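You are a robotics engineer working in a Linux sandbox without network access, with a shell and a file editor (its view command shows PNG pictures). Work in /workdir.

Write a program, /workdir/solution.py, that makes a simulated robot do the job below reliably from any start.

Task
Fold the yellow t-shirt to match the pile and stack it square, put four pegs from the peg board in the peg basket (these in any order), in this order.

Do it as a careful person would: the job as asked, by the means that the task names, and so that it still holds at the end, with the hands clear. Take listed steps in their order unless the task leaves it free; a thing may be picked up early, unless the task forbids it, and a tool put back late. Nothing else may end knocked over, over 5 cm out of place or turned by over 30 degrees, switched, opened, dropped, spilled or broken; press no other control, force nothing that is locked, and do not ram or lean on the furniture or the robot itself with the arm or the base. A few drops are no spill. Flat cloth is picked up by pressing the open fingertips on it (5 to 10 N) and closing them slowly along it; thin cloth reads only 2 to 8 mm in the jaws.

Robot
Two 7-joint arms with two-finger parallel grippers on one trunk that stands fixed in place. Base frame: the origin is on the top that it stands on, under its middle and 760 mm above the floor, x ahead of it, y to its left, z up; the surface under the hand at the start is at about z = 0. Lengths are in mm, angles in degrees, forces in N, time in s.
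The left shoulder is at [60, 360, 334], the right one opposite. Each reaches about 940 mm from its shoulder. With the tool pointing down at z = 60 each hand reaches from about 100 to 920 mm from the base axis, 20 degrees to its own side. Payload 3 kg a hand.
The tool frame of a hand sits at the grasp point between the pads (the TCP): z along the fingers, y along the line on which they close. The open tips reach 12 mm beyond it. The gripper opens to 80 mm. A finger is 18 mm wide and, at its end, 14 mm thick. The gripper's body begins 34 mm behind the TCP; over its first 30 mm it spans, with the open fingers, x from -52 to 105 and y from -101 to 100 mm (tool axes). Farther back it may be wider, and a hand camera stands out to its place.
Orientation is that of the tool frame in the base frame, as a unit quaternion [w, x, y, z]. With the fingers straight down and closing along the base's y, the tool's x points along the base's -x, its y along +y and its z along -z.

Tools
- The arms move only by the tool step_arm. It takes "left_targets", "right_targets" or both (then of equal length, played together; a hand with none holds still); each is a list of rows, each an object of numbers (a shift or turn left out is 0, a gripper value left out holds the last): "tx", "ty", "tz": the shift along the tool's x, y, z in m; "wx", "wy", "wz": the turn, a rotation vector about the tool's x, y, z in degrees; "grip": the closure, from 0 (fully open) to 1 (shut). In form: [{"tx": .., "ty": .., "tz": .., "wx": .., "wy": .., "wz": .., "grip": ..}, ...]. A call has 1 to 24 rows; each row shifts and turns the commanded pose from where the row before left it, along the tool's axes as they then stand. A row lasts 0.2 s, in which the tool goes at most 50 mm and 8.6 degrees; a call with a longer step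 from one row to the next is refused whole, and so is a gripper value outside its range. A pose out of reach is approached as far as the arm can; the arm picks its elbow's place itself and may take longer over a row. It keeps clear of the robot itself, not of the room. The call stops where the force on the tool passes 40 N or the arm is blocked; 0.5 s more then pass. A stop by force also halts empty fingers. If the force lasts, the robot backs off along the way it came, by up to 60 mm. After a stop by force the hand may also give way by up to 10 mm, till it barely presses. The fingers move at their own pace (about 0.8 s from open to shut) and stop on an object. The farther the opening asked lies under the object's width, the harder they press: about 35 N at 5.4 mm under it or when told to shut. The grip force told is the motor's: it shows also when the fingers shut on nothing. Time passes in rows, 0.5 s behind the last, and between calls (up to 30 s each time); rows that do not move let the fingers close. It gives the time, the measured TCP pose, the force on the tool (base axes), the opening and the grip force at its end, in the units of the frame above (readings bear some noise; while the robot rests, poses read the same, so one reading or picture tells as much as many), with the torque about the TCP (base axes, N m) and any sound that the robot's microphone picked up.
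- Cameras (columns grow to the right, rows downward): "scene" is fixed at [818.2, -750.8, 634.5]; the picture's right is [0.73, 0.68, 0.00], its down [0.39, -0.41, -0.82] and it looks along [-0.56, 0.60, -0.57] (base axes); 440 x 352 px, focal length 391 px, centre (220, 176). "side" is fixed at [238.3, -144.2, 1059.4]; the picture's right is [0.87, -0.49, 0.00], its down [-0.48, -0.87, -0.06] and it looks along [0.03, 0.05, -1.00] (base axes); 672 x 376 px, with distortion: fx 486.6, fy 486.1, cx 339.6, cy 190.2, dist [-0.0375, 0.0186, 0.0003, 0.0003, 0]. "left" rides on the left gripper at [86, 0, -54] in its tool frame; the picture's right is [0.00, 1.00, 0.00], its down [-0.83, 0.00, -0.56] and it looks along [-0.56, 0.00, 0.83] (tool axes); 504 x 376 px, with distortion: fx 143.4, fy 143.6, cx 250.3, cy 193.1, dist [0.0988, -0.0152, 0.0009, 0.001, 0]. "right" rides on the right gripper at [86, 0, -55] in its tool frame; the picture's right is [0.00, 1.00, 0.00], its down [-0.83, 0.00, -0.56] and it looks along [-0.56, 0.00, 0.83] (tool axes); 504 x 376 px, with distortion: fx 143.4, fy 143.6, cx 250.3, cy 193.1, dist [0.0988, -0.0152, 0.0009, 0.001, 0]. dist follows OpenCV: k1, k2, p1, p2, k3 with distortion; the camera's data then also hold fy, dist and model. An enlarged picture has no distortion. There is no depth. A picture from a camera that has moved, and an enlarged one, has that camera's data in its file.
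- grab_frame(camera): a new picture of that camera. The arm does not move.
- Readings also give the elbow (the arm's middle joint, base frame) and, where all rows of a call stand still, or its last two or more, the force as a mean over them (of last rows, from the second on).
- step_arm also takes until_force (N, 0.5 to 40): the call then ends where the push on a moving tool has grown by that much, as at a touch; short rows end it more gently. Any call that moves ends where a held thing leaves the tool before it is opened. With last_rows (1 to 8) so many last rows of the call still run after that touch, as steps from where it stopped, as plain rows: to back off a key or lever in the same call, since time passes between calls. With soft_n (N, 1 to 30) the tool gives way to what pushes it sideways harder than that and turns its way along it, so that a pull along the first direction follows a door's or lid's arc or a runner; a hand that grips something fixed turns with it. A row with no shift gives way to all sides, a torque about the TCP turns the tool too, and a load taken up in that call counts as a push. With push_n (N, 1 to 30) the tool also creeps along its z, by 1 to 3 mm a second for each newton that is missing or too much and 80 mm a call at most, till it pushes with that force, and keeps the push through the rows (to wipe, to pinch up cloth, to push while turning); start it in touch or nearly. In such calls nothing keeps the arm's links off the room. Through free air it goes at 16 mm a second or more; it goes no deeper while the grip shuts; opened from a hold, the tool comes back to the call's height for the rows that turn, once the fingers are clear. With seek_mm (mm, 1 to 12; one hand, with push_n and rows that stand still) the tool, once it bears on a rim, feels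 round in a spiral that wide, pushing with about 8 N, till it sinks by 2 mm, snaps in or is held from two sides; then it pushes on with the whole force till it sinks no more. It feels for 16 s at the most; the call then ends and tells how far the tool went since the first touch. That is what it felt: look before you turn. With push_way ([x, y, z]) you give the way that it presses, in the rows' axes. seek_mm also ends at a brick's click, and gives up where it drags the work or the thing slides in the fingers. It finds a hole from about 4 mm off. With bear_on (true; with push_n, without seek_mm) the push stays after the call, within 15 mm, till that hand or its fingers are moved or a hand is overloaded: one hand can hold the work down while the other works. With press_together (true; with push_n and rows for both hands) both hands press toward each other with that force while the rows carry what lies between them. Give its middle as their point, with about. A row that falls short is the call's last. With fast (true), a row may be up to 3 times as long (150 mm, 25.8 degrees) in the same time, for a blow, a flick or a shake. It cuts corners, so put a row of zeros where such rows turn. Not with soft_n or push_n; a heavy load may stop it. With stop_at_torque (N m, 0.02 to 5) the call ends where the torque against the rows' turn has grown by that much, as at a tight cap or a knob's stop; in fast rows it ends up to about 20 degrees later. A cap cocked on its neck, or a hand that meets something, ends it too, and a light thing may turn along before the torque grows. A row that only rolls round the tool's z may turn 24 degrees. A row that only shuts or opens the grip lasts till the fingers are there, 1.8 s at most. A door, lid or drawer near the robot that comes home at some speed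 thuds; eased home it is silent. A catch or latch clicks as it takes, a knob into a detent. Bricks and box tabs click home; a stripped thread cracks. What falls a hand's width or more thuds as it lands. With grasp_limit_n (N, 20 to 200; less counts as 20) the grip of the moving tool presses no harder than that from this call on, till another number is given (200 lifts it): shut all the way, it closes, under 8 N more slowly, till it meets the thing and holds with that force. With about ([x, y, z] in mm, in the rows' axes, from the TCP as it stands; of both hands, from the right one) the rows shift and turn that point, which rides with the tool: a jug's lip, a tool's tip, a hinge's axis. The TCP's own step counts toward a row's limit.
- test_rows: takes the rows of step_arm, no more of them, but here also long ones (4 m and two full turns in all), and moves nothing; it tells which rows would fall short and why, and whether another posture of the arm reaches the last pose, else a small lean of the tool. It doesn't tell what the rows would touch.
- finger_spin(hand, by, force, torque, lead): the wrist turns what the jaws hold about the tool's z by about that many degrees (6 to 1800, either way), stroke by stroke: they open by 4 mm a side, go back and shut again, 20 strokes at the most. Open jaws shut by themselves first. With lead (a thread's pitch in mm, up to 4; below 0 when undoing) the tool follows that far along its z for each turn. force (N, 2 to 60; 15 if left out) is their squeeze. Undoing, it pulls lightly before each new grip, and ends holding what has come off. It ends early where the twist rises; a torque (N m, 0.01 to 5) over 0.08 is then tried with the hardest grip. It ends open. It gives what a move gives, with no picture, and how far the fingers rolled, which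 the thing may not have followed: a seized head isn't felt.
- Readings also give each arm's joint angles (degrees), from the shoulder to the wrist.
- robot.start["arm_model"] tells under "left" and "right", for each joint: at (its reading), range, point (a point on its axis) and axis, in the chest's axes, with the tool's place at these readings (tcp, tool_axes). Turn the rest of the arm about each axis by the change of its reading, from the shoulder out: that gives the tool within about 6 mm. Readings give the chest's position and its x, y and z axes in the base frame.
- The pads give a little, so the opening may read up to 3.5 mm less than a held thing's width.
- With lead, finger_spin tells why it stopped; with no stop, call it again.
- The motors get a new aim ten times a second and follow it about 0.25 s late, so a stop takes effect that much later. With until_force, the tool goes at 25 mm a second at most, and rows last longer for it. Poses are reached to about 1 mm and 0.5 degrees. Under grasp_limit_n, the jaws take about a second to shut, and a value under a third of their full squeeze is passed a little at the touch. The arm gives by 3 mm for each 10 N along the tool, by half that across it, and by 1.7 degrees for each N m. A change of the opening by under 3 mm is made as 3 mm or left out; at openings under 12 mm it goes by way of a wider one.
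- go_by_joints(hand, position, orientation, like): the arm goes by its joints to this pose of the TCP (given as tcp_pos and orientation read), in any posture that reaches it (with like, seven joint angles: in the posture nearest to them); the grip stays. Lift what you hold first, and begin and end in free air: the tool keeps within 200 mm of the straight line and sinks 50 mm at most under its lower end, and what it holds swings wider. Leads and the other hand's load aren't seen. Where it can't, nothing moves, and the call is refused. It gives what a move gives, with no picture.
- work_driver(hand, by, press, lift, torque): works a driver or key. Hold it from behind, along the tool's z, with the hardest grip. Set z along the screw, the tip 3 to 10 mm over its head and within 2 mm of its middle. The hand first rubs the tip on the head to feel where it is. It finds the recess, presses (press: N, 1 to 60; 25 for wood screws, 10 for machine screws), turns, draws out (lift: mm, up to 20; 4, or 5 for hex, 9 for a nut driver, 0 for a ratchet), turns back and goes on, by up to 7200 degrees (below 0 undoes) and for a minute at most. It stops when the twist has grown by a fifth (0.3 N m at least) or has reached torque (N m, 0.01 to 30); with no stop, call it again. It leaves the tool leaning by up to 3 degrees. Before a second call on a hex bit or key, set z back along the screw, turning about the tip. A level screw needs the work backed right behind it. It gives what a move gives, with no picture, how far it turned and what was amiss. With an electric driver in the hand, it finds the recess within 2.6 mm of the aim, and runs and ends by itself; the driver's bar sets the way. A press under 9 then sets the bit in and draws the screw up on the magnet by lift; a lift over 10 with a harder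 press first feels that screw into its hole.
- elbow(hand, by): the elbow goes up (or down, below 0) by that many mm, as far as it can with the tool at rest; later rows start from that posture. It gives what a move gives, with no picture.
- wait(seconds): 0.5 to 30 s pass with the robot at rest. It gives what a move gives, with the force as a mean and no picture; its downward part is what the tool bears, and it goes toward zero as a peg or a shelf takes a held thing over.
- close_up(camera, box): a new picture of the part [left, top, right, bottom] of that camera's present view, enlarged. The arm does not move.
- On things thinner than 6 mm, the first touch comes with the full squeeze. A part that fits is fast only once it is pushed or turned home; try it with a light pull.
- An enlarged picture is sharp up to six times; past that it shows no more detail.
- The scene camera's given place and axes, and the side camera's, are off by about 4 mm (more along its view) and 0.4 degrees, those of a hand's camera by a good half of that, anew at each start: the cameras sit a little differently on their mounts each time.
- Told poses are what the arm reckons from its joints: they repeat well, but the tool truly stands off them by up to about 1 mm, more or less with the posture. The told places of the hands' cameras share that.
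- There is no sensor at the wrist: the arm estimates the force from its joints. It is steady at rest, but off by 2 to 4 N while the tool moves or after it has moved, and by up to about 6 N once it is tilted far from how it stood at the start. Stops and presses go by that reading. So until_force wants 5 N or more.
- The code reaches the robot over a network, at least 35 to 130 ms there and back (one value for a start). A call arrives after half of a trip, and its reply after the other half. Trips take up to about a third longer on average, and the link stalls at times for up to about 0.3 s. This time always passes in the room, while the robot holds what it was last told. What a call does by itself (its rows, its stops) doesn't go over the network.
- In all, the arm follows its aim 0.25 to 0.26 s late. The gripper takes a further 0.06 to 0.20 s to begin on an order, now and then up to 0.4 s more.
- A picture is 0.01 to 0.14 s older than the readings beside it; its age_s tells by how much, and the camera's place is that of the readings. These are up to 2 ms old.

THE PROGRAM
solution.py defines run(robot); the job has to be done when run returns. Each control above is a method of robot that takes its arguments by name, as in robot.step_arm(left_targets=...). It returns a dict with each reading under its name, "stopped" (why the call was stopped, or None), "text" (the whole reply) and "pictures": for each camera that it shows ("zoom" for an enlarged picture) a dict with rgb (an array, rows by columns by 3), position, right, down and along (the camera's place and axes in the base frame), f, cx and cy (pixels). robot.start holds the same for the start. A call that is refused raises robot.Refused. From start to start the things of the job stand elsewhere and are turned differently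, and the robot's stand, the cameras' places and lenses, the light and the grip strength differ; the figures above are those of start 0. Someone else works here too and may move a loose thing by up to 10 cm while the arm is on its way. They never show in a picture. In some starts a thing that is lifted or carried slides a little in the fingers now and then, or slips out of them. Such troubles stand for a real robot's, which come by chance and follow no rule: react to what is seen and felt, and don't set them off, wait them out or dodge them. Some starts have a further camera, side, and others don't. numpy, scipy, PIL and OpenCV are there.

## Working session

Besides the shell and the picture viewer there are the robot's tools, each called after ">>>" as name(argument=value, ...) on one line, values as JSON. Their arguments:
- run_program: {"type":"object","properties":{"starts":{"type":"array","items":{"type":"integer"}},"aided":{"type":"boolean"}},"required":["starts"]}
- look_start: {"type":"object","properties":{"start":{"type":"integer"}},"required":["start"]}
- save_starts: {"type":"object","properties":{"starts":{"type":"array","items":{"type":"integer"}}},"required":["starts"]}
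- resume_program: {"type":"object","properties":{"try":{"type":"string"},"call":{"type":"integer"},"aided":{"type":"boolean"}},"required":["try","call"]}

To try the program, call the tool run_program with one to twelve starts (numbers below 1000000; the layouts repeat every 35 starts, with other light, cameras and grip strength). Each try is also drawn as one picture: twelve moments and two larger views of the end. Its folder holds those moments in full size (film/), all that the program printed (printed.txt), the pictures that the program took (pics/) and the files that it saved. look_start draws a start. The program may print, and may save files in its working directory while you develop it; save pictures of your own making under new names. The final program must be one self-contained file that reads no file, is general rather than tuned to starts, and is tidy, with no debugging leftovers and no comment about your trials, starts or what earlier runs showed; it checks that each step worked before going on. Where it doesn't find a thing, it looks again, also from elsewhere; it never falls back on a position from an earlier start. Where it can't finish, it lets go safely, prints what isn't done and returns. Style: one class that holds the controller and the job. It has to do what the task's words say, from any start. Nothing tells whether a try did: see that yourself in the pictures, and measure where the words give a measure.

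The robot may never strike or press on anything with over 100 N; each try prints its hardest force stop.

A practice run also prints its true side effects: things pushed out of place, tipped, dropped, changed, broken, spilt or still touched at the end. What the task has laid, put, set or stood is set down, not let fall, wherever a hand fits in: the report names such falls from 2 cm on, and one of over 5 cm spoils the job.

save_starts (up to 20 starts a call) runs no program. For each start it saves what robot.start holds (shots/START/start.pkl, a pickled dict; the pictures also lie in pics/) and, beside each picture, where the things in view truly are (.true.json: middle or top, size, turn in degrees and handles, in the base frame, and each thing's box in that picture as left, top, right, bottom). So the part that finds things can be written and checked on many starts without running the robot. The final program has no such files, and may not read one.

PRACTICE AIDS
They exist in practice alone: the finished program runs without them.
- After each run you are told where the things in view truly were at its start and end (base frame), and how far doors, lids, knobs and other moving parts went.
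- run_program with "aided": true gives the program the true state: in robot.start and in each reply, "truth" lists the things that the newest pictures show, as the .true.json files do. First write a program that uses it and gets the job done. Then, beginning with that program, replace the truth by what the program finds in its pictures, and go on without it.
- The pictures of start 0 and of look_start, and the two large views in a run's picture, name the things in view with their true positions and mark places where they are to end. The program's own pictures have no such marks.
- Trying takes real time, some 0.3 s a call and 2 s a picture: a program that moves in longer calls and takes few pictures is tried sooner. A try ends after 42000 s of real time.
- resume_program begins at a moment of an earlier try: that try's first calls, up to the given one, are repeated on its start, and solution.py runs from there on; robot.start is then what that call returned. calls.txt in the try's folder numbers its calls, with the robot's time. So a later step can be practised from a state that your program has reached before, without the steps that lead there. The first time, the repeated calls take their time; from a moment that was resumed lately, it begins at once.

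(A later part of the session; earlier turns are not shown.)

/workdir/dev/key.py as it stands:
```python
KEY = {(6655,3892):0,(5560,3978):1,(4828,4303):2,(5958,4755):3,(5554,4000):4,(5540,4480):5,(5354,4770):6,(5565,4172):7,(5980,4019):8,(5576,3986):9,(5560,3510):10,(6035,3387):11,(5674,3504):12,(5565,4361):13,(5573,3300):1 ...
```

>>> run_program(starts=[73,74,41,42,44,46,47,50,54,56,61,63], aided=true)

```text
start 73: the program ran to its end; ended at 451 s after 246 calls; force stops 0; side effects: none; picture: runs/024_start73/film.png
truly, at the start (base frame, mm): yellow t-shirt middle [368.0, -72.0, 30.0], its own corners (two of the hem, then the upper outer ends) [[439.0, -65.0, 2.0], [384.0, -71.0, 1.0], [332.0, 29.0, 1.0], [428.0, -148.0, 1.0]], the middle of its top edge [281.0, -46.0, 4.0], 20% lying open; peg middle [359.0, -342.0, 18.0], turned 99.0 degrees; peg basket top [537.0, -384.0, 5.0], turned 81.0 degrees; peg middle [314.0, -352.0, 18.0], turned 104.0 degrees; peg middle [404.0, -333.0, 18.0], turned 106.0 degrees; peg middle [272.0, -408.0, 18.0], turned -99.0 degrees; peg board middle [337.0, -347.0, 5.0], turned 102.0 degrees; peg basket middle [537.0, -384.0, 25.0], turned 81.0 degrees
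truly, at the end (base frame, mm): yellow t-shirt middle [414.0, 331.0, 67.0], its own corners (two of the hem, then the upper outer ends) [[340.0, 288.0, 57.0], [370.0, 383.0, 58.0], [382.0, 421.0, 53.0], [364.0, 310.0, 63.0]], the middle of its top edge [295.0, 354.0, 33.0], 29% lying open; peg middle [550.0, -393.0, 13.0], turned 80.0 degrees; peg basket top [539.0, -384.0, 5.0], turned 81.0 degrees; peg middle [512.0, -384.0, 13.0], turned 80.0 degrees; peg middle [544.0, -364.0, 29.0], turned 169.0 degrees; peg middle [533.0, -403.0, 29.0], turned -10.0 degrees; folded blue t-shirt middle [413.0, 332.0, 41.0], turned 79.0 degrees; folded white t-shirt middle [413.0, 343.0, 20.0], turned 78.0 degrees; linen board middle [413.0, 335.0, 5.0], turned 78.0 degrees; peg board middle [337.0, -347.0, 5.0], turned 102.0 degrees; peg basket middle [539.0, -384.0, 25.0], turned 81.0 degrees; wooden tea box lid middle [250.0, 614.0, 71.0], turned to -0.0 degrees (shut 0.0, open 105.0); wooden tea box middle [250.0, 615.0, 34.0], turned 0.0 degrees
truly, parts that move: wooden tea box lid turns from 0 (shut) to 105 (open) degrees: -0 at the start, -0 to -0 on the way, -0 at the end

start 74: the program ran to its end; ended at 846 s after 402 calls; force stops 0; side effects: none; picture: runs/024_start74/film.png
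truly, at the start (base frame, mm): yellow t-shirt middle [326.0, 6.0, 30.0], its own corners (two of the hem, then the upper outer ends) [[342.0, 43.0, 1.0], [345.0, -9.0, 1.0], [346.0, -107.0, 1.0], [267.0, 46.0, 1.0]], the middle of its top edge [340.0, -13.0, 46.0], 20% lying open; peg middle [271.0, -302.0, 18.0], turned 84.0 degrees; peg basket top [490.0, -370.0, 5.0], turned 84.0 degrees; peg middle [317.0, -309.0, 18.0], turned 79.0 degrees; peg middle [204.0, -263.0, 17.0], turned 175.0 degrees; peg middle [362.0, -316.0, 18.0], turned 86.0 degrees; peg basket middle [490.0, -370.0, 25.0], turned 84.0 degrees; peg board middle [294.0, -306.0, 5.0], turned 82.0 degrees
truly, at the end (base frame, mm): yellow t-shirt middle [383.0, 363.0, 68.0], its own corners (two of the hem, then the upper outer ends) [[312.0, 331.0, 57.0], [320.0, 386.0, 55.0], [315.0, 391.0, 69.0], [339.0, 303.0, 59.0]], the middle of its top edge [261.0, 321.0, 50.0], 27% lying open; peg middle [510.0, -375.0, 13.0], turned 84.0 degrees; peg basket top [492.0, -370.0, 5.0], turned 84.0 degrees; peg middle [471.0, -367.0, 13.0], turned 84.0 degrees; peg middle [497.0, -350.0, 29.0], turned -7.0 degrees; peg middle [489.0, -390.0, 29.0], turned -6.0 degrees; folded blue t-shirt middle [370.0, 366.0, 41.0], turned 104.0 degrees; folded white t-shirt middle [366.0, 364.0, 20.0], turned 103.0 degrees; linen board middle [369.0, 368.0, 5.0], turned 103.0 degrees; peg basket middle [492.0, -370.0, 25.0], turned 84.0 degrees; peg board middle [294.0, -306.0, 5.0], turned 82.0 degrees; wooden tea box lid middle [200.0, 664.0, 71.0], turned to -0.0 degrees (shut 0.0, open 105.0)
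truly, parts that move: wooden tea box lid turns from 0 (shut) to 105 (open) degrees: -0 at the start, -0 to -0 on the way, -0 at the end

start 41: the program ran to its end; ended at 394 s after 215 calls; force stops 0; side effects: none; picture: runs/024_start41/film.png
truly, at the start (base frame, mm): yellow t-shirt middle [378.0, -75.0, 30.0], its own corners (two of the hem, then the upper outer ends) [[362.0, -113.0, 1.0], [359.0, -61.0, 1.0], [358.0, 37.0, 1.0], [437.0, -116.0, 1.0]], the middle of its top edge [364.0, -57.0, 46.0], 20% lying open; peg middle [380.0, -388.0, 18.0], turned 88.0 degrees; peg basket top [535.0, -385.0, 5.0], turned 92.0 degrees; peg middle [335.0, -389.0, 18.0], turned 93.0 degrees; peg middle [426.0, -387.0, 18.0], turned 95.0 degrees; peg middle [264.0, -371.0, 18.0], turned -44.0 degrees; peg basket middle [535.0, -385.0, 25.0], turned 92.0 degrees; peg board middle [357.0, -389.0, 5.0], turned 91.0 degrees; folded blue t-shirt middle [432.0, 319.0, 41.0], turned 108.0 degrees; folded white t-shirt middle [428.0, 321.0, 20.0], turned 107.0 degrees
truly, at the end (base frame, mm): yellow t-shirt middle [450.0, 324.0, 68.0], its own corners (two of the hem, then the upper outer ends) [[412.0, 264.0, 56.0], [381.0, 336.0, 57.0], [366.0, 347.0, 68.0], [423.0, 280.0, 70.0]], the middle of its top edge [327.0, 284.0, 54.0], 29% lying open; peg middle [550.0, -388.0, 13.0], turned 89.0 degrees; peg basket top [534.0, -386.0, 5.0], turned 91.0 degrees; peg middle [509.0, -390.0, 13.0], turned 90.0 degrees; peg middle [527.0, -365.0, 29.0], turned 0.0 degrees; peg middle [534.0, -406.0, 29.0], turned 180.0 degrees; folded blue t-shirt middle [432.0, 319.0, 41.0], turned 108.0 degrees; folded white t-shirt middle [428.0, 321.0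, 20.0], turned 107.0 degrees; peg board middle [357.0, -389.0, 5.0], turned 91.0 degrees; linen board middle [431.0, 322.0, 5.0], turned 108.0 degrees; peg basket middle [534.0, -386.0, 25.0], turned 91.0 degrees; wooden tea box lid middle [250.0, 614.0, 71.0], turned to -0.0 degrees (shut 0.0, open 105.0); wooden tea box middle [250.0, 615.0, 34.0], turned 0.0 degrees
truly, parts that move: wooden tea box lid turns from 0 (shut) to 105 (open) degrees: -0 at the start, -0 to -0 on the way, -0 at the end

start 42: the program ran to its end; ended at 806 s after 402 calls; force stops 0; side effects: none; picture: runs/024_start42/film.png
truly, at the start (base frame, mm): yellow t-shirt middle [376.0, -44.0, 30.0], its own corners (two of the hem, then the upper outer ends) [[392.0, -7.0, 1.0], [395.0, -59.0, 1.0], [396.0, -157.0, 1.0], [317.0, -4.0, 1.0]], the middle of its top edge [390.0, -63.0, 46.0], 20% lying open; peg middle [357.0, -351.0, 18.0], turned 85.0 degrees; peg basket top [516.0, -412.0, 5.0], turned 90.0 degrees; peg middle [403.0, -352.0, 18.0], turned 92.0 degrees; peg middle [262.0, -387.0, 18.0], turned -90.0 degrees; peg middle [311.0, -349.0, 18.0], turned 90.0 degrees; peg basket middle [516.0, -412.0, 25.0], turned 90.0 degrees; peg board middle [334.0, -350.0, 5.0], turned 88.0 degrees; folded blue t-shirt middle [437.0, 296.0, 41.0], turned 63.0 degrees
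truly, at the end (base frame, mm): yellow t-shirt middle [438.0, 294.0, 63.0], its own corners (two of the hem, then the upper outer ends) [[380.0, 260.0, 56.0], [431.0, 362.0, 59.0], [393.0, 377.0, 55.0], [361.0, 283.0, 52.0]], the middle of its top edge [325.0, 345.0, 26.0], 31% lying open; peg middle [539.0, -415.0, 13.0], turned 90.0 degrees; peg basket top [518.0, -413.0, 5.0], turned 90.0 degrees; peg middle [500.0, -415.0, 13.0], turned 90.0 degrees; peg middle [518.0, -394.0, 29.0], turned 0.0 degrees; peg middle [522.0, -436.0, 29.0], turned 180.0 degrees; folded blue t-shirt middle [438.0, 296.0, 41.0], turned 63.0 degrees; folded white t-shirt middle [440.0, 296.0, 20.0], turned 62.0 degrees; peg board middle [334.0, -350.0, 5.0], turned 88.0 degrees; peg basket middle [518.0, -413.0, 25.0], turned 90.0 degrees; linen board middle [438.0, 298.0, 5.0], turned 63.0 degrees; wooden tea box lid middle [250.0, 614.0, 71.0], turned to -0.0 degrees (shut 0.0, open 105.0); wooden tea box middle [250.0, 615.0, 34.0], turned 0.0 degrees
truly, parts that move: wooden tea box lid turns from 0 (shut) to 105 (open) degrees: -0 at the start, -0 to -0 on the way, -0 at the end

start 44: the program ran to its end; ended at 593 s after 304 calls; force stops 1, the hardest at 40 N; side effects: none; picture: runs/024_start44/film.png
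truly, at the start (base frame, mm): yellow t-shirt middle [328.0, 24.0, 30.0], its own corners (two of the hem, then the upper outer ends) [[312.0, -13.0, 1.0], [309.0, 39.0, 1.0], [308.0, 137.0, 1.0], [387.0, -16.0, 1.0]], the middle of its top edge [314.0, 43.0, 46.0], 20% lying open; peg middle [356.0, -240.0, 18.0], turned 102.0 degrees; peg basket top [491.0, -280.0, 5.0], turned 97.0 degrees; peg middle [311.0, -247.0, 18.0], turned 95.0 degrees; peg middle [254.0, -325.0, 18.0], turned -172.0 degrees; peg middle [265.0, -253.0, 18.0], turned 100.0 degrees; peg basket middle [491.0, -280.0, 25.0], turned 97.0 degrees; peg board middle [288.0, -250.0, 5.0], turned 98.0 degrees
truly, at the end (base frame, mm): yellow t-shirt middle [334.0, 387.0, 66.0], its own corners (two of the hem, then the upper outer ends) [[254.0, 388.0, 58.0], [294.0, 468.0, 54.0], [318.0, 429.0, 57.0], [269.0, 387.0, 67.0]], the middle of its top edge [211.0, 426.0, 54.0], 30% lying open; peg middle [513.0, -280.0, 13.0], turned 95.0 degrees; peg basket top [493.0, -280.0, 5.0], turned 97.0 degrees; peg middle [475.0, -284.0, 13.0], turned 96.0 degrees; peg middle [489.0, -261.0, 29.0], turned 6.0 degrees; peg middle [496.0, -301.0, 29.0], turned -174.0 degrees; folded blue t-shirt middle [320.0, 388.0, 41.0], turned 73.0 degrees; folded white t-shirt middle [321.0, 393.0, 20.0], turned 72.0 degrees; linen board middle [321.0, 390.0, 5.0], turned 72.0 degrees; peg basket middle [493.0, -280.0, 25.0], turned 97.0 degrees; peg board middle [288.0, -250.0, 5.0], turned 98.0 degrees
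truly, parts that move: wooden tea box lid turns from 0 (shut) to 105 (open) degrees: -0 at the start, -0 to -0 on the way, -0 at the end

start 46: the program ran to its end; ended at 733 s after 366 calls; force stops 0; side effects: none; picture: runs/024_start46/film.png
truly, at the start (base frame, mm): yellow t-shirt middle [376.0, -44.0, 30.0], its own corners (two of the hem, then the upper outer ends) [[392.0, -7.0, 1.0], [395.0, -59.0, 1.0], [396.0, -157.0, 1.0], [317.0, -4.0, 1.0]], the middle of its top edge [390.0, -63.0, 46.0], 20% lying open; peg middle [275.0, -443.0, 18.0], turned -83.0 degrees; peg basket top [547.0, -405.0, 5.0], turned 87.0 degrees; peg middle [325.0, -408.0, 18.0], turned 103.0 degrees; peg middle [415.0, -390.0, 18.0], turned 105.0 degrees; peg middle [370.0, -399.0, 18.0], turned 98.0 degrees; peg board middle [348.0, -403.0, 5.0], turned 101.0 degrees; peg basket middle [547.0, -405.0, 25.0], turned 87.0 degrees
truly, at the end (base frame, mm): yellow t-shirt middle [405.0, 282.0, 66.0], its own corners (two of the hem, then the upper outer ends) [[364.0, 181.0, 56.0], [307.0, 265.0, 60.0], [340.0, 313.0, 72.0], [383.0, 209.0, 75.0]], the middle of its top edge [306.0, 229.0, 53.0], 27% lying open; peg middle [564.0, -412.0, 13.0], turned 86.0 degrees; peg basket top [548.0, -405.0, 5.0], turned 87.0 degrees; peg middle [525.0, -409.0, 13.0], turned 88.0 degrees; peg middle [542.0, -385.0, 29.0], turned -1.0 degrees; peg middle [543.0, -425.0, 29.0], turned 176.0 degrees; folded blue t-shirt middle [385.0, 279.0, 41.0], turned 119.0 degrees; peg board middle [348.0, -403.0, 5.0], turned 101.0 degrees; folded white t-shirt middle [382.0, 286.0, 20.0], turned 118.0 degrees; linen board middle [382.0, 280.0, 5.0], turned 118.0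 degrees; peg basket middle [548.0, -405.0, 25.0], turned 87.0 degrees; wooden tea box lid middle [250.0, 614.0, 71.0], turned to -0.0 degrees (shut 0.0, open 105.0); wooden tea box middle [250.0, 615.0, 34.0], turned 0.0 degrees
truly, parts that move: wooden tea box lid turns from 0 (shut) to 105 (open) degrees: -0 at the start, -0 to -0 on the way, -0 at the end

start 47: the program ran to its end; ended at 844 s after 417 calls; force stops 0; side effects: none; picture: runs/024_start47/film.png
truly, at the start (base frame, mm): yellow t-shirt middle [378.0, -75.0, 30.0], its own corners (two of the hem, then the upper outer ends) [[362.0, -113.0, 1.0], [359.0, -61.0, 1.0], [358.0, 37.0, 1.0], [437.0, -116.0, 1.0]], the middle of its top edge [364.0, -57.0, 46.0], 20% lying open; peg middle [307.0, -376.0, 18.0], turned 100.0 degrees; peg basket top [535.0, -404.0, 5.0], turned 85.0 degrees; peg middle [353.0, -370.0, 18.0], turned 95.0 degrees; peg middle [250.0, -355.0, 18.0], turned -103.0 degrees; peg middle [399.0, -364.0, 18.0], turned 102.0 degrees; peg board middle [330.0, -373.0, 5.0], turned 98.0 degrees; peg basket middle [535.0, -404.0, 25.0], turned 85.0 degrees
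truly, at the end (base frame, mm): yellow t-shirt middle [381.0, 279.0, 67.0], its own corners (two of the hem, then the upper outer ends) [[312.0, 262.0, 55.0], [351.0, 329.0, 54.0], [346.0, 341.0, 53.0], [307.0, 262.0, 72.0]], the middle of its top edge [268.0, 331.0, 38.0], 29% lying open; peg middle [554.0, -407.0, 13.0], turned 84.0 degrees; peg basket top [537.0, -405.0, 5.0], turned 84.0 degrees; peg middle [516.0, -398.0, 13.0], turned 83.0 degrees; peg middle [538.0, -383.0, 29.0], turned -4.0 degrees; peg middle [540.0, -423.0, 29.0], turned 176.0 degrees; folded blue t-shirt middle [379.0, 280.0, 41.0], turned 67.0 degrees; folded white t-shirt middle [381.0, 281.0, 20.0], turned 66.0 degrees; peg board middle [330.0, -373.0, 5.0], turned 98.0 degrees; peg basket middle [537.0, -405.0, 25.0], turned 84.0 degrees; linen board middle [380.0, 282.0, 5.0], turned 66.0 degrees; wooden tea box lid middle [250.0, 614.0, 71.0], turned to -0.0 degrees (shut 0.0, open 105.0); wooden tea box middle [250.0, 615.0, 34.0], turned 0.0 degrees
truly, parts that move: wooden tea box lid turns from 0 (shut) to 105 (open) degrees: -0 at the start, -0 to -0 on the way, -0 at the end

start 50: the program ran to its end; ended at 714 s after 349 calls; force stops 0; side effects: none; picture: runs/024_start50/film.png
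truly, at the start (base frame, mm): yellow t-shirt middle [368.0, -22.0, 30.0], its own corners (two of the hem, then the upper outer ends) [[439.0, -15.0, 2.0], [384.0, -21.0, 1.0], [332.0, 79.0, 1.0], [428.0, -98.0, 1.0]], the middle of its top edge [281.0, 4.0, 4.0], 20% lying open; peg middle [381.0, -391.0, 18.0], turned 0.0 degrees; peg basket top [533.0, -360.0, 5.0], turned 89.0 degrees; peg middle [278.0, -372.0, 18.0], turned -99.0 degrees; peg middle [366.0, -325.0, 18.0], turned 87.0 degrees; peg middle [320.0, -324.0, 18.0], turned 92.0 degrees; peg basket middle [533.0, -360.0, 25.0], turned 89.0 degrees; peg board middle [343.0, -325.0, 5.0], turned 90.0 degrees
truly, at the end (base frame, mm): yellow t-shirt middle [437.0, 330.0, 67.0], its own corners (two of the hem, then the upper outer ends) [[348.0, 282.0, 54.0], [430.0, 399.0, 61.0], [382.0, 406.0, 67.0], [359.0, 303.0, 54.0]], the middle of its top edge [316.0, 378.0, 40.0], 31% lying open; peg middle [555.0, -368.0, 13.0], turned 90.0 degrees; peg basket top [536.0, -360.0, 5.0], turned 89.0 degrees; peg middle [513.0, -366.0, 13.0], turned 90.0 degrees; peg middle [536.0, -341.0, 29.0], turned 0.0 degrees; peg middle [537.0, -381.0, 29.0], turned -180.0 degrees; folded blue t-shirt middle [426.0, 332.0, 41.0], turned 73.0 degrees; folded white t-shirt middle [427.0, 338.0, 20.0], turned 71.0 degrees; linen board middle [426.0, 335.0, 5.0], turned 72.0 degrees; peg board middle [343.0, -325.0, 5.0], turned 90.0 degrees; peg basket middle [536.0, -360.0, 25.0], turned 89.0 degrees; wooden tea box lid middle [250.0, 664.0, 71.0], turned to -0.0 degrees (shut 0.0, open 105.0); wooden tea box middle [250.0, 665.0, 34.0], turned 0.0 degrees
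truly, parts that move: wooden tea box lid turns from 0 (shut) to 105 (open) degrees: -0 at the start, -0 to -0 on the way, -0 at the end

start 54: the program ran to its end; ended at 790 s after 396 calls; force stops 1, the hardest at 40 N; side effects: none; picture: runs/024_start54/film.png
truly, at the start (base frame, mm): yellow t-shirt middle [386.0, -47.0, 30.0], its own corners (two of the hem, then the upper outer ends) [[315.0, -55.0, 2.0], [370.0, -49.0, 1.0], [422.0, -149.0, 1.0], [326.0, 28.0, 1.0]], the middle of its top edge [473.0, -74.0, 4.0], 20% lying open; peg middle [356.0, -352.0, 18.0], turned 84.0 degrees; peg basket top [531.0, -368.0, 5.0], turned 89.0 degrees; peg middle [310.0, -349.0, 18.0], turned 89.0 degrees; peg middle [402.0, -355.0, 18.0], turned 91.0 degrees; peg middle [265.0, -347.0, 18.0], turned 82.0 degrees; peg board middle [333.0, -351.0, 5.0], turned 87.0 degrees; peg basket middle [531.0, -368.0, 25.0], turned 89.0 degrees; folded blue t-shirt middle [406.0, 273.0, 41.0], turned 79.0 degrees
truly, at the end (base frame, mm): yellow t-shirt middle [422.0, 270.0, 68.0], its own corners (two of the hem, then the upper outer ends) [[331.0, 258.0, 58.0], [366.0, 305.0, 55.0], [358.0, 341.0, 64.0], [364.0, 213.0, 74.0]], the middle of its top edge [297.0, 298.0, 52.0], 28% lying open; peg middle [553.0, -370.0, 13.0], turned 90.0 degrees; peg basket top [533.0, -367.0, 5.0], turned 89.0 degrees; peg middle [512.0, -369.0, 13.0], turned 90.0 degrees; peg middle [531.0, -349.0, 29.0], turned 0.0 degrees; peg middle [533.0, -389.0, 29.0], turned 0.0 degrees; folded blue t-shirt middle [406.0, 273.0, 41.0], turned 79.0 degrees; peg board middle [333.0, -351.0, 5.0], turned 87.0 degrees; folded white t-shirt middle [406.0, 283.0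, 20.0], turned 78.0 degrees; peg basket middle [533.0, -367.0, 25.0], turned 89.0 degrees; linen board middle [407.0, 275.0, 5.0], turned 78.0 degrees; wooden tea box lid middle [250.0, 614.0, 71.0], turned to -0.0 degrees (shut 0.0, open 105.0); wooden tea box middle [250.0, 615.0, 34.0], turned 0.0 degrees
truly, parts that move: wooden tea box lid turns from 0 (shut) to 105 (open) degrees: -0 at the start, -0 to -0 on the way, -0 at the end

start 56: the program ran to its end; ended at 1062 s after 512 calls; force stops 0; side effects: none; picture: runs/024_start56/film.png
truly, at the start (base frame, mm): yellow t-shirt middle [378.0, 25.0, 30.0], its own corners (two of the hem, then the upper outer ends) [[362.0, -13.0, 1.0], [359.0, 39.0, 1.0], [358.0, 137.0, 1.0], [437.0, -16.0, 1.0]], the middle of its top edge [364.0, 43.0, 46.0], 20% lying open; peg middle [312.0, -292.0, 18.0], turned 84.0 degrees; peg basket top [525.0, -323.0, 5.0], turned 83.0 degrees; peg middle [260.0, -379.0, 8.0], turned -14.0 degrees; peg middle [357.0, -299.0, 18.0], turned 79.0 degrees; peg middle [403.0, -305.0, 18.0], turned 86.0 degrees; peg board middle [334.0, -295.0, 5.0], turned 82.0 degrees; peg basket middle [525.0, -323.0, 25.0], turned 83.0 degrees
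truly, at the end (base frame, mm): yellow t-shirt middle [387.0, 378.0, 67.0], its own corners (two of the hem, then the upper outer ends) [[351.0, 339.0, 56.0], [334.0, 376.0, 53.0], [315.0, 392.0, 60.0], [325.0, 335.0, 54.0]], the middle of its top edge [259.0, 344.0, 39.0], 30% lying open; peg middle [543.0, -326.0, 13.0], turned 84.0 degrees; peg basket top [525.0, -323.0, 5.0], turned 84.0 degrees; peg middle [502.0, -322.0, 13.0], turned 84.0 degrees; peg middle [524.0, -301.0, 29.0], turned -7.0 degrees; peg middle [521.0, -341.0, 29.0], turned 174.0 degrees; folded blue t-shirt middle [378.0, 377.0, 41.0], turned 107.0 degrees; folded white t-shirt middle [374.0, 378.0, 20.0], turned 106.0 degrees; linen board middle [377.0, 379.0, 5.0], turned 107.0 degrees; peg board middle [334.0, -295.0, 5.0], turned 82.0 degrees; peg basket middle [525.0, -323.0, 25.0], turned 84.0 degrees; wooden tea box lid middle [250.0, 714.0, 71.0], turned to -0.0 degrees (shut 0.0, open 105.0)
truly, parts that move: wooden tea box lid turns from 0 (shut) to 105 (open) degrees: -0 at the start, -0 to -0 on the way, -0 at the end

start 61: the program ran to its end; ended at 438 s after 231 calls; force stops 0; side effects: none; picture: runs/024_start61/film.png
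truly, at the start (base frame, mm): yellow t-shirt middle [376.0, 56.0, 30.0], its own corners (two of the hem, then the upper outer ends) [[392.0, 93.0, 1.0], [395.0, 41.0, 1.0], [396.0, -57.0, 1.0], [317.0, 96.0, 1.0]], the middle of its top edge [390.0, 37.0, 46.0], 20% lying open; peg middle [322.0, -297.0, 18.0], turned 96.0 degrees; peg basket top [549.0, -271.0, 5.0], turned 87.0 degrees; peg middle [368.0, -294.0, 18.0], turned 91.0 degrees; peg middle [276.0, -300.0, 18.0], turned 89.0 degrees; peg middle [429.0, -259.0, 18.0], turned 108.0 degrees; peg board middle [345.0, -296.0, 5.0], turned 94.0 degrees; peg basket middle [549.0, -271.0, 25.0], turned 87.0 degrees
truly, at the end (base frame, mm): yellow t-shirt middle [400.0, 393.0, 69.0], its own corners (two of the hem, then the upper outer ends) [[333.0, 375.0, 55.0], [373.0, 479.0, 63.0], [364.0, 428.0, 54.0], [377.0, 348.0, 85.0]], the middle of its top edge [287.0, 449.0, 50.0], 28% lying open; peg middle [564.0, -277.0, 13.0], turned 88.0 degrees; peg basket top [549.0, -270.0, 5.0], turned 88.0 degrees; peg middle [524.0, -271.0, 13.0], turned 89.0 degrees; peg middle [540.0, -250.0, 29.0], turned -3.0 degrees; peg middle [545.0, -290.0, 29.0], turned -2.0 degrees; folded blue t-shirt middle [395.0, 399.0, 41.0], turned 66.0 degrees; folded white t-shirt middle [398.0, 399.0, 20.0], turned 64.0 degrees; linen board middle [396.0, 401.0, 5.0], turned 65.0 degrees; peg board middle [345.0, -296.0, 5.0], turned 94.0 degrees; peg basket middle [549.0, -270.0, 25.0], turned 88.0 degrees; wooden tea box lid middle [250.0, 714.0, 71.0], turned to -0.0 degrees (shut 0.0, open 105.0)
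truly, parts that move: wooden tea box lid turns from 0 (shut) to 105 (open) degrees: -0 at the start, -0 to -0 on the way, -0 at the end

start 63: the program ran to its end; ended at 460 s after 242 calls; force stops 0; side effects: none; picture: runs/024_start63/film.png
truly, at the start (base frame, mm): yellow t-shirt middle [386.0, -47.0, 30.0], its own corners (two of the hem, then the upper outer ends) [[315.0, -55.0, 2.0], [370.0, -49.0, 1.0], [422.0, -149.0, 1.0], [326.0, 28.0, 1.0]], the middle of its top edge [473.0, -74.0, 4.0], 20% lying open; peg middle [405.0, -428.0, 18.0], turned 78.0 degrees; peg basket top [538.0, -405.0, 5.0], turned 94.0 degrees; peg middle [316.0, -403.0, 18.0], turned 76.0 degrees; peg middle [272.0, -390.0, 18.0], turned 69.0 degrees; peg middle [361.0, -416.0, 18.0], turned 71.0 degrees; peg board middle [339.0, -409.0, 5.0], turned 74.0 degrees; peg basket middle [538.0, -405.0, 25.0], turned 94.0 degrees
truly, at the end (base frame, mm): yellow t-shirt middle [405.0, 279.0, 68.0], its own corners (two of the hem, then the upper outer ends) [[355.0, 281.0, 53.0], [385.0, 351.0, 62.0], [330.0, 297.0, 59.0], [387.0, 213.0, 70.0]], the middle of its top edge [265.0, 298.0, 40.0], 30% lying open; peg middle [557.0, -408.0, 13.0], turned 94.0 degrees; peg basket top [540.0, -405.0, 5.0], turned 94.0 degrees; peg middle [516.0, -410.0, 13.0], turned 94.0 degrees; peg middle [536.0, -385.0, 29.0], turned 4.0 degrees; peg middle [540.0, -426.0, 29.0], turned 6.0 degrees; folded blue t-shirt middle [392.0, 283.0, 41.0], turned 77.0 degrees; folded white t-shirt middle [392.0, 292.0, 20.0], turned 76.0 degrees; peg board middle [339.0, -409.0, 5.0], turned 74.0 degrees; linen board middle [392.0, 286.0, 5.0], turned 76.0 degrees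; peg basket middle [540.0, -405.0, 25.0], turned 94.0 degrees; wooden tea box lid middle [250.0, 614.0, 71.0], turned to -0.0 degrees (shut 0.0, open 105.0); wooden tea box middle [250.0, 615.0, 34.0], turned 0.0 degrees
truly, parts that move: wooden tea box lid turns from 0 (shut) to 105 (open) degrees: -0 at the start, -0 to -0 on the way, -0 at the end
```

```bash
cd /workdir; for r in runs/024_start*; do echo "== ${r:14} real $(grep -oE '^\[ *[0-9]+' $r/log.txt | tail -1) ease $(grep -c EASE $r/log.txt) missed $(grep -c MISSED $r/log.txt) looks $(grep -c '    look' $r/log.txt)"; grep -E '^    (stack |RESULT|TROUBLE)' $r/log.txt | sed -E 's/\(the readings.*one//' | cut -c1-170; done
```

```text
== 41 real [4366 ease 1 missed 0 looks 4
    stack [7.4, 0.0] 1.0 [232.2, 178.1] edges 13.1 out [7.2, 8.8] red 2916.0 0.07
    RESULT -6.2
    TROUBLE a hand cannot get to its place basket_pegs>take_peg>clear>travel
== 42 real [7056 ease 2 missed 0 looks 14
    stack [1.7, -4.0] 3.0 [222.0, 176.9] edges 13.5 out [6.0, 15.7] red 2932.0 0.58
    RESULT 0.75
    TROUBLE a hand cannot get to its place open_out>shake>spread>hoist>pinch>travel
    stack [1.7, -3.3] -0.5 [232.6, 180.2] edges 6.8 out [10.7, 6.2] red 3080.0 0.69
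    RESULT -7.3
    TROUBLE an arm fell short of its goal basket_pegs>take_peg>go>play
== 44 real [6176 ease 3 missed 1 looks 9
    TROUBLE stopped in row 5 (right hand): the force on the tool passed its limit at 40 N  blaming>pinch>nip>play
    TROUBLE an arm fell short of its goal insist>fold_hem_up>take_near_end>pinch>go>play
    stack [-0.3, 4.7] 4.0 [227.4, 191.9] edges 16.3 out [12.1, 10.9] red 2784.0 12.9
    RESULT -4.1
    TROUBLE the peg is not in the jaws basket_pegs>take_peg
== 46 real [7514 ease 3 missed 2 looks 13
    TROUBLE an arm fell short of its goal open_out>shake>spread>hoist>pinch>go>play
    stack [2.3, 4.2] -3.5 [216.1, 197.7] edges 17.5 out [14.6, 10.9] red 2876.0 8.8
    RESULT -3.4
    stack [10.5, -7.7] 0.5 [211.1, 181.3] edges 17.8 out [10.7, 8.6] red 2964.0 12.8
    RESULT -6.4
== 47 real [7705 ease 3 missed 3 looks 13
    stack [2.6, -0.2] 1.5 [232.2, 180.3] edges 9.0 out [4.6, 16.8] red 2900.0 10.3
    RESULT 1.79
    TROUBLE the cloth is not caught open_out>shake>spread>hoist>pinch
    stack [-2.6, 3.5] -2.5 [224.8, 177.7] edges 11.7 out [6.5, 8.0] red 3092.0 0.59
    RESULT -7.0
    TROUBLE the peg is not in the jaws basket_pegs>take_peg
== 50 real [7173 ease 2 missed 5 looks 9
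    stack [-4.1, -6.2] 5.5 [216.7, 175.1] edges 21.4 out [6.9, 4.3] red 3116.0 5.9
    RESULT -3.6
    stack [3.2, -0.1] -0.5 [229.6, 184.9] edges 6.8 out [10.6, 9.4] red 2740.0 0.43
    RESULT -5.6
== 54 real [7435 ease 6 missed 0 looks 13
    stack [-0.03, 0.76] 5.0 [223.6, 182.7] edges 11.5 out [10.8, 16.1] red 3004.0 10.7
    RESULT 1.1
    stack [5.0, 0.3] -2.5 [230.9, 165.7] edges 14.6 out [9.9, 11.5] red 3016.0 3.0
    RESULT -3.5
    TROUBLE an arm fell short of its goal basket_pegs>take_peg>go>play
== 56 real [8828 ease 4 missed 6 looks 18
    stack [6.0, -1.6] 3.5 [245.5, 192.9] edges 22.4 out [6.4, 7.3] red 3048.0 3.2
    RESULT -2.6
    stack [15.7, -5.9] 5.5 [242.3, 179.2] edges 32.9 out [11.2, 9.8] red 2900.0 14.5
    RESULT 7.9
    TROUBLE the cloth is not caught fold_side>pinch
    stack [-4.3, 1.6] 3.5 [236.4, 172.1] edges 15.5 out [9.2, 8.4] red 3052.0 2.7
    RESULT -6.6
== 61 real [5369 ease 2 missed 0 looks 6
    stack [-5.2, 3.2] -3.5 [222.8, 178.7] edges 12.8 out [10.6, 9.5] red 2716.0 11.2
    RESULT -5.5
== 63 real [5508 ease 2 missed 2 looks 4
    stack [-0.3, -3.7] 2.5 [236.0, 177.7] edges 12.1 out [10.2, 8.7] red 2908.0 9.7
    RESULT -6.3
== 73 real [4887 ease 0 missed 0 looks 7
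    TROUBLE an arm fell short of its goal open_out>shake>spread>hoist>pinch>go>play
    stack [-2.2, -5.9] 1.5 [219.5, 180.7] edges 10.4 out [6.9, 8.1] red 2912.0 0.72
    RESULT -6.9
== 74 real [7654 ease 3 missed 2 looks 13
    stack [8.8, 1.3] 2.5 [227.9, 186.4] edges 14.7 out [10.0, 11.1] red 2652.0 5.5
    RESULT -3.9
    stack [0.3, -5.5] 3.0 [227.0, 169.8] edges 18.7 out [6.8, 9.2] red 2864.0 7.5
    RESULT -5.8
```

```bash
cd /workdir; ls; ls runs | tail -30; cat build.py; wc -l src/*
```

```text
build.py
dev
mo.py
mo2.py
mo3.py
mont.py
ov.sh
pics
runs
shots
solution.py
src
src_013
src_014
src_015
src_016
src_017
src_018
src_019
src_020
src_021
src_024
start0
tmp
022_start4
022_start5
022_start6
022_start7
022_start8
022_start9
023_start10
023_start2
023_start22
023_start24
023_start28
023_start31
023_start32
023_start33
023_start4
023_start5
023_start6
023_start9
024_start41
024_start42
024_start44
024_start46
024_start47
024_start50
024_start54
024_start56
024_start61
024_start63
024_start73
024_start74
"""build.py final | dev [variants.py]"""
import sys, re
src = open('/workdir/src/a_geo.py').read() + '\n\n' + ''.join(open(f'/workdir/src/{n}.py').read() for n in ('b_move', 'c_cloth', 'd_pegs'))
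if sys.argv[1] == 'final':
    src = re.sub(r"^ *self\.(note|keep|saw|show|blame|zoom|spy|peek|portrait)\(.*\n", '', src, flags=re.M)
    src = re.sub(r" or VARY\('once', False\)", '', src)
    src = re.sub(r"VARY\('\w+', ([^()]+)\)", r'\1', src)
    out = sys.argv[2] if len(sys.argv) > 2 else '/workdir/solution.py'
else:
    src = src.replace('contextlib.suppress(RuntimeError)', 'self.blaming()')
    src = src.replace('class Job:', open('/workdir/dev/hooks.py').read() + open('/workdir/dev/key.py').read() + '\nclass Job(Debug):')
    src = src[:src.index('def run(robot):')] + open(sys.argv[2]).read() + '''
def run(robot):
    st = KEY.get((round(robot.start['left_tcp_pos'][0]*10), round(robot.start['right_tcp_pos'][0]*10)))
    CHOICE.update(variant(st)); j = Job(robot); j.note('variant', st, CHOICE)
    try: main(j)
    except Exception:
        j.note(traceback.format_exc()); print('crash')
'''
    out = '/workdir/solution.py'
compile(src, 'solution.py', 'exec'); open(out, 'w').write(src); print(len(src.split('\n')), 'lines')
  358 src/a_geo.py
  234 src/b_move.py
  576 src/c_cloth.py
  219 src/d_pegs.py
 1387 total
```

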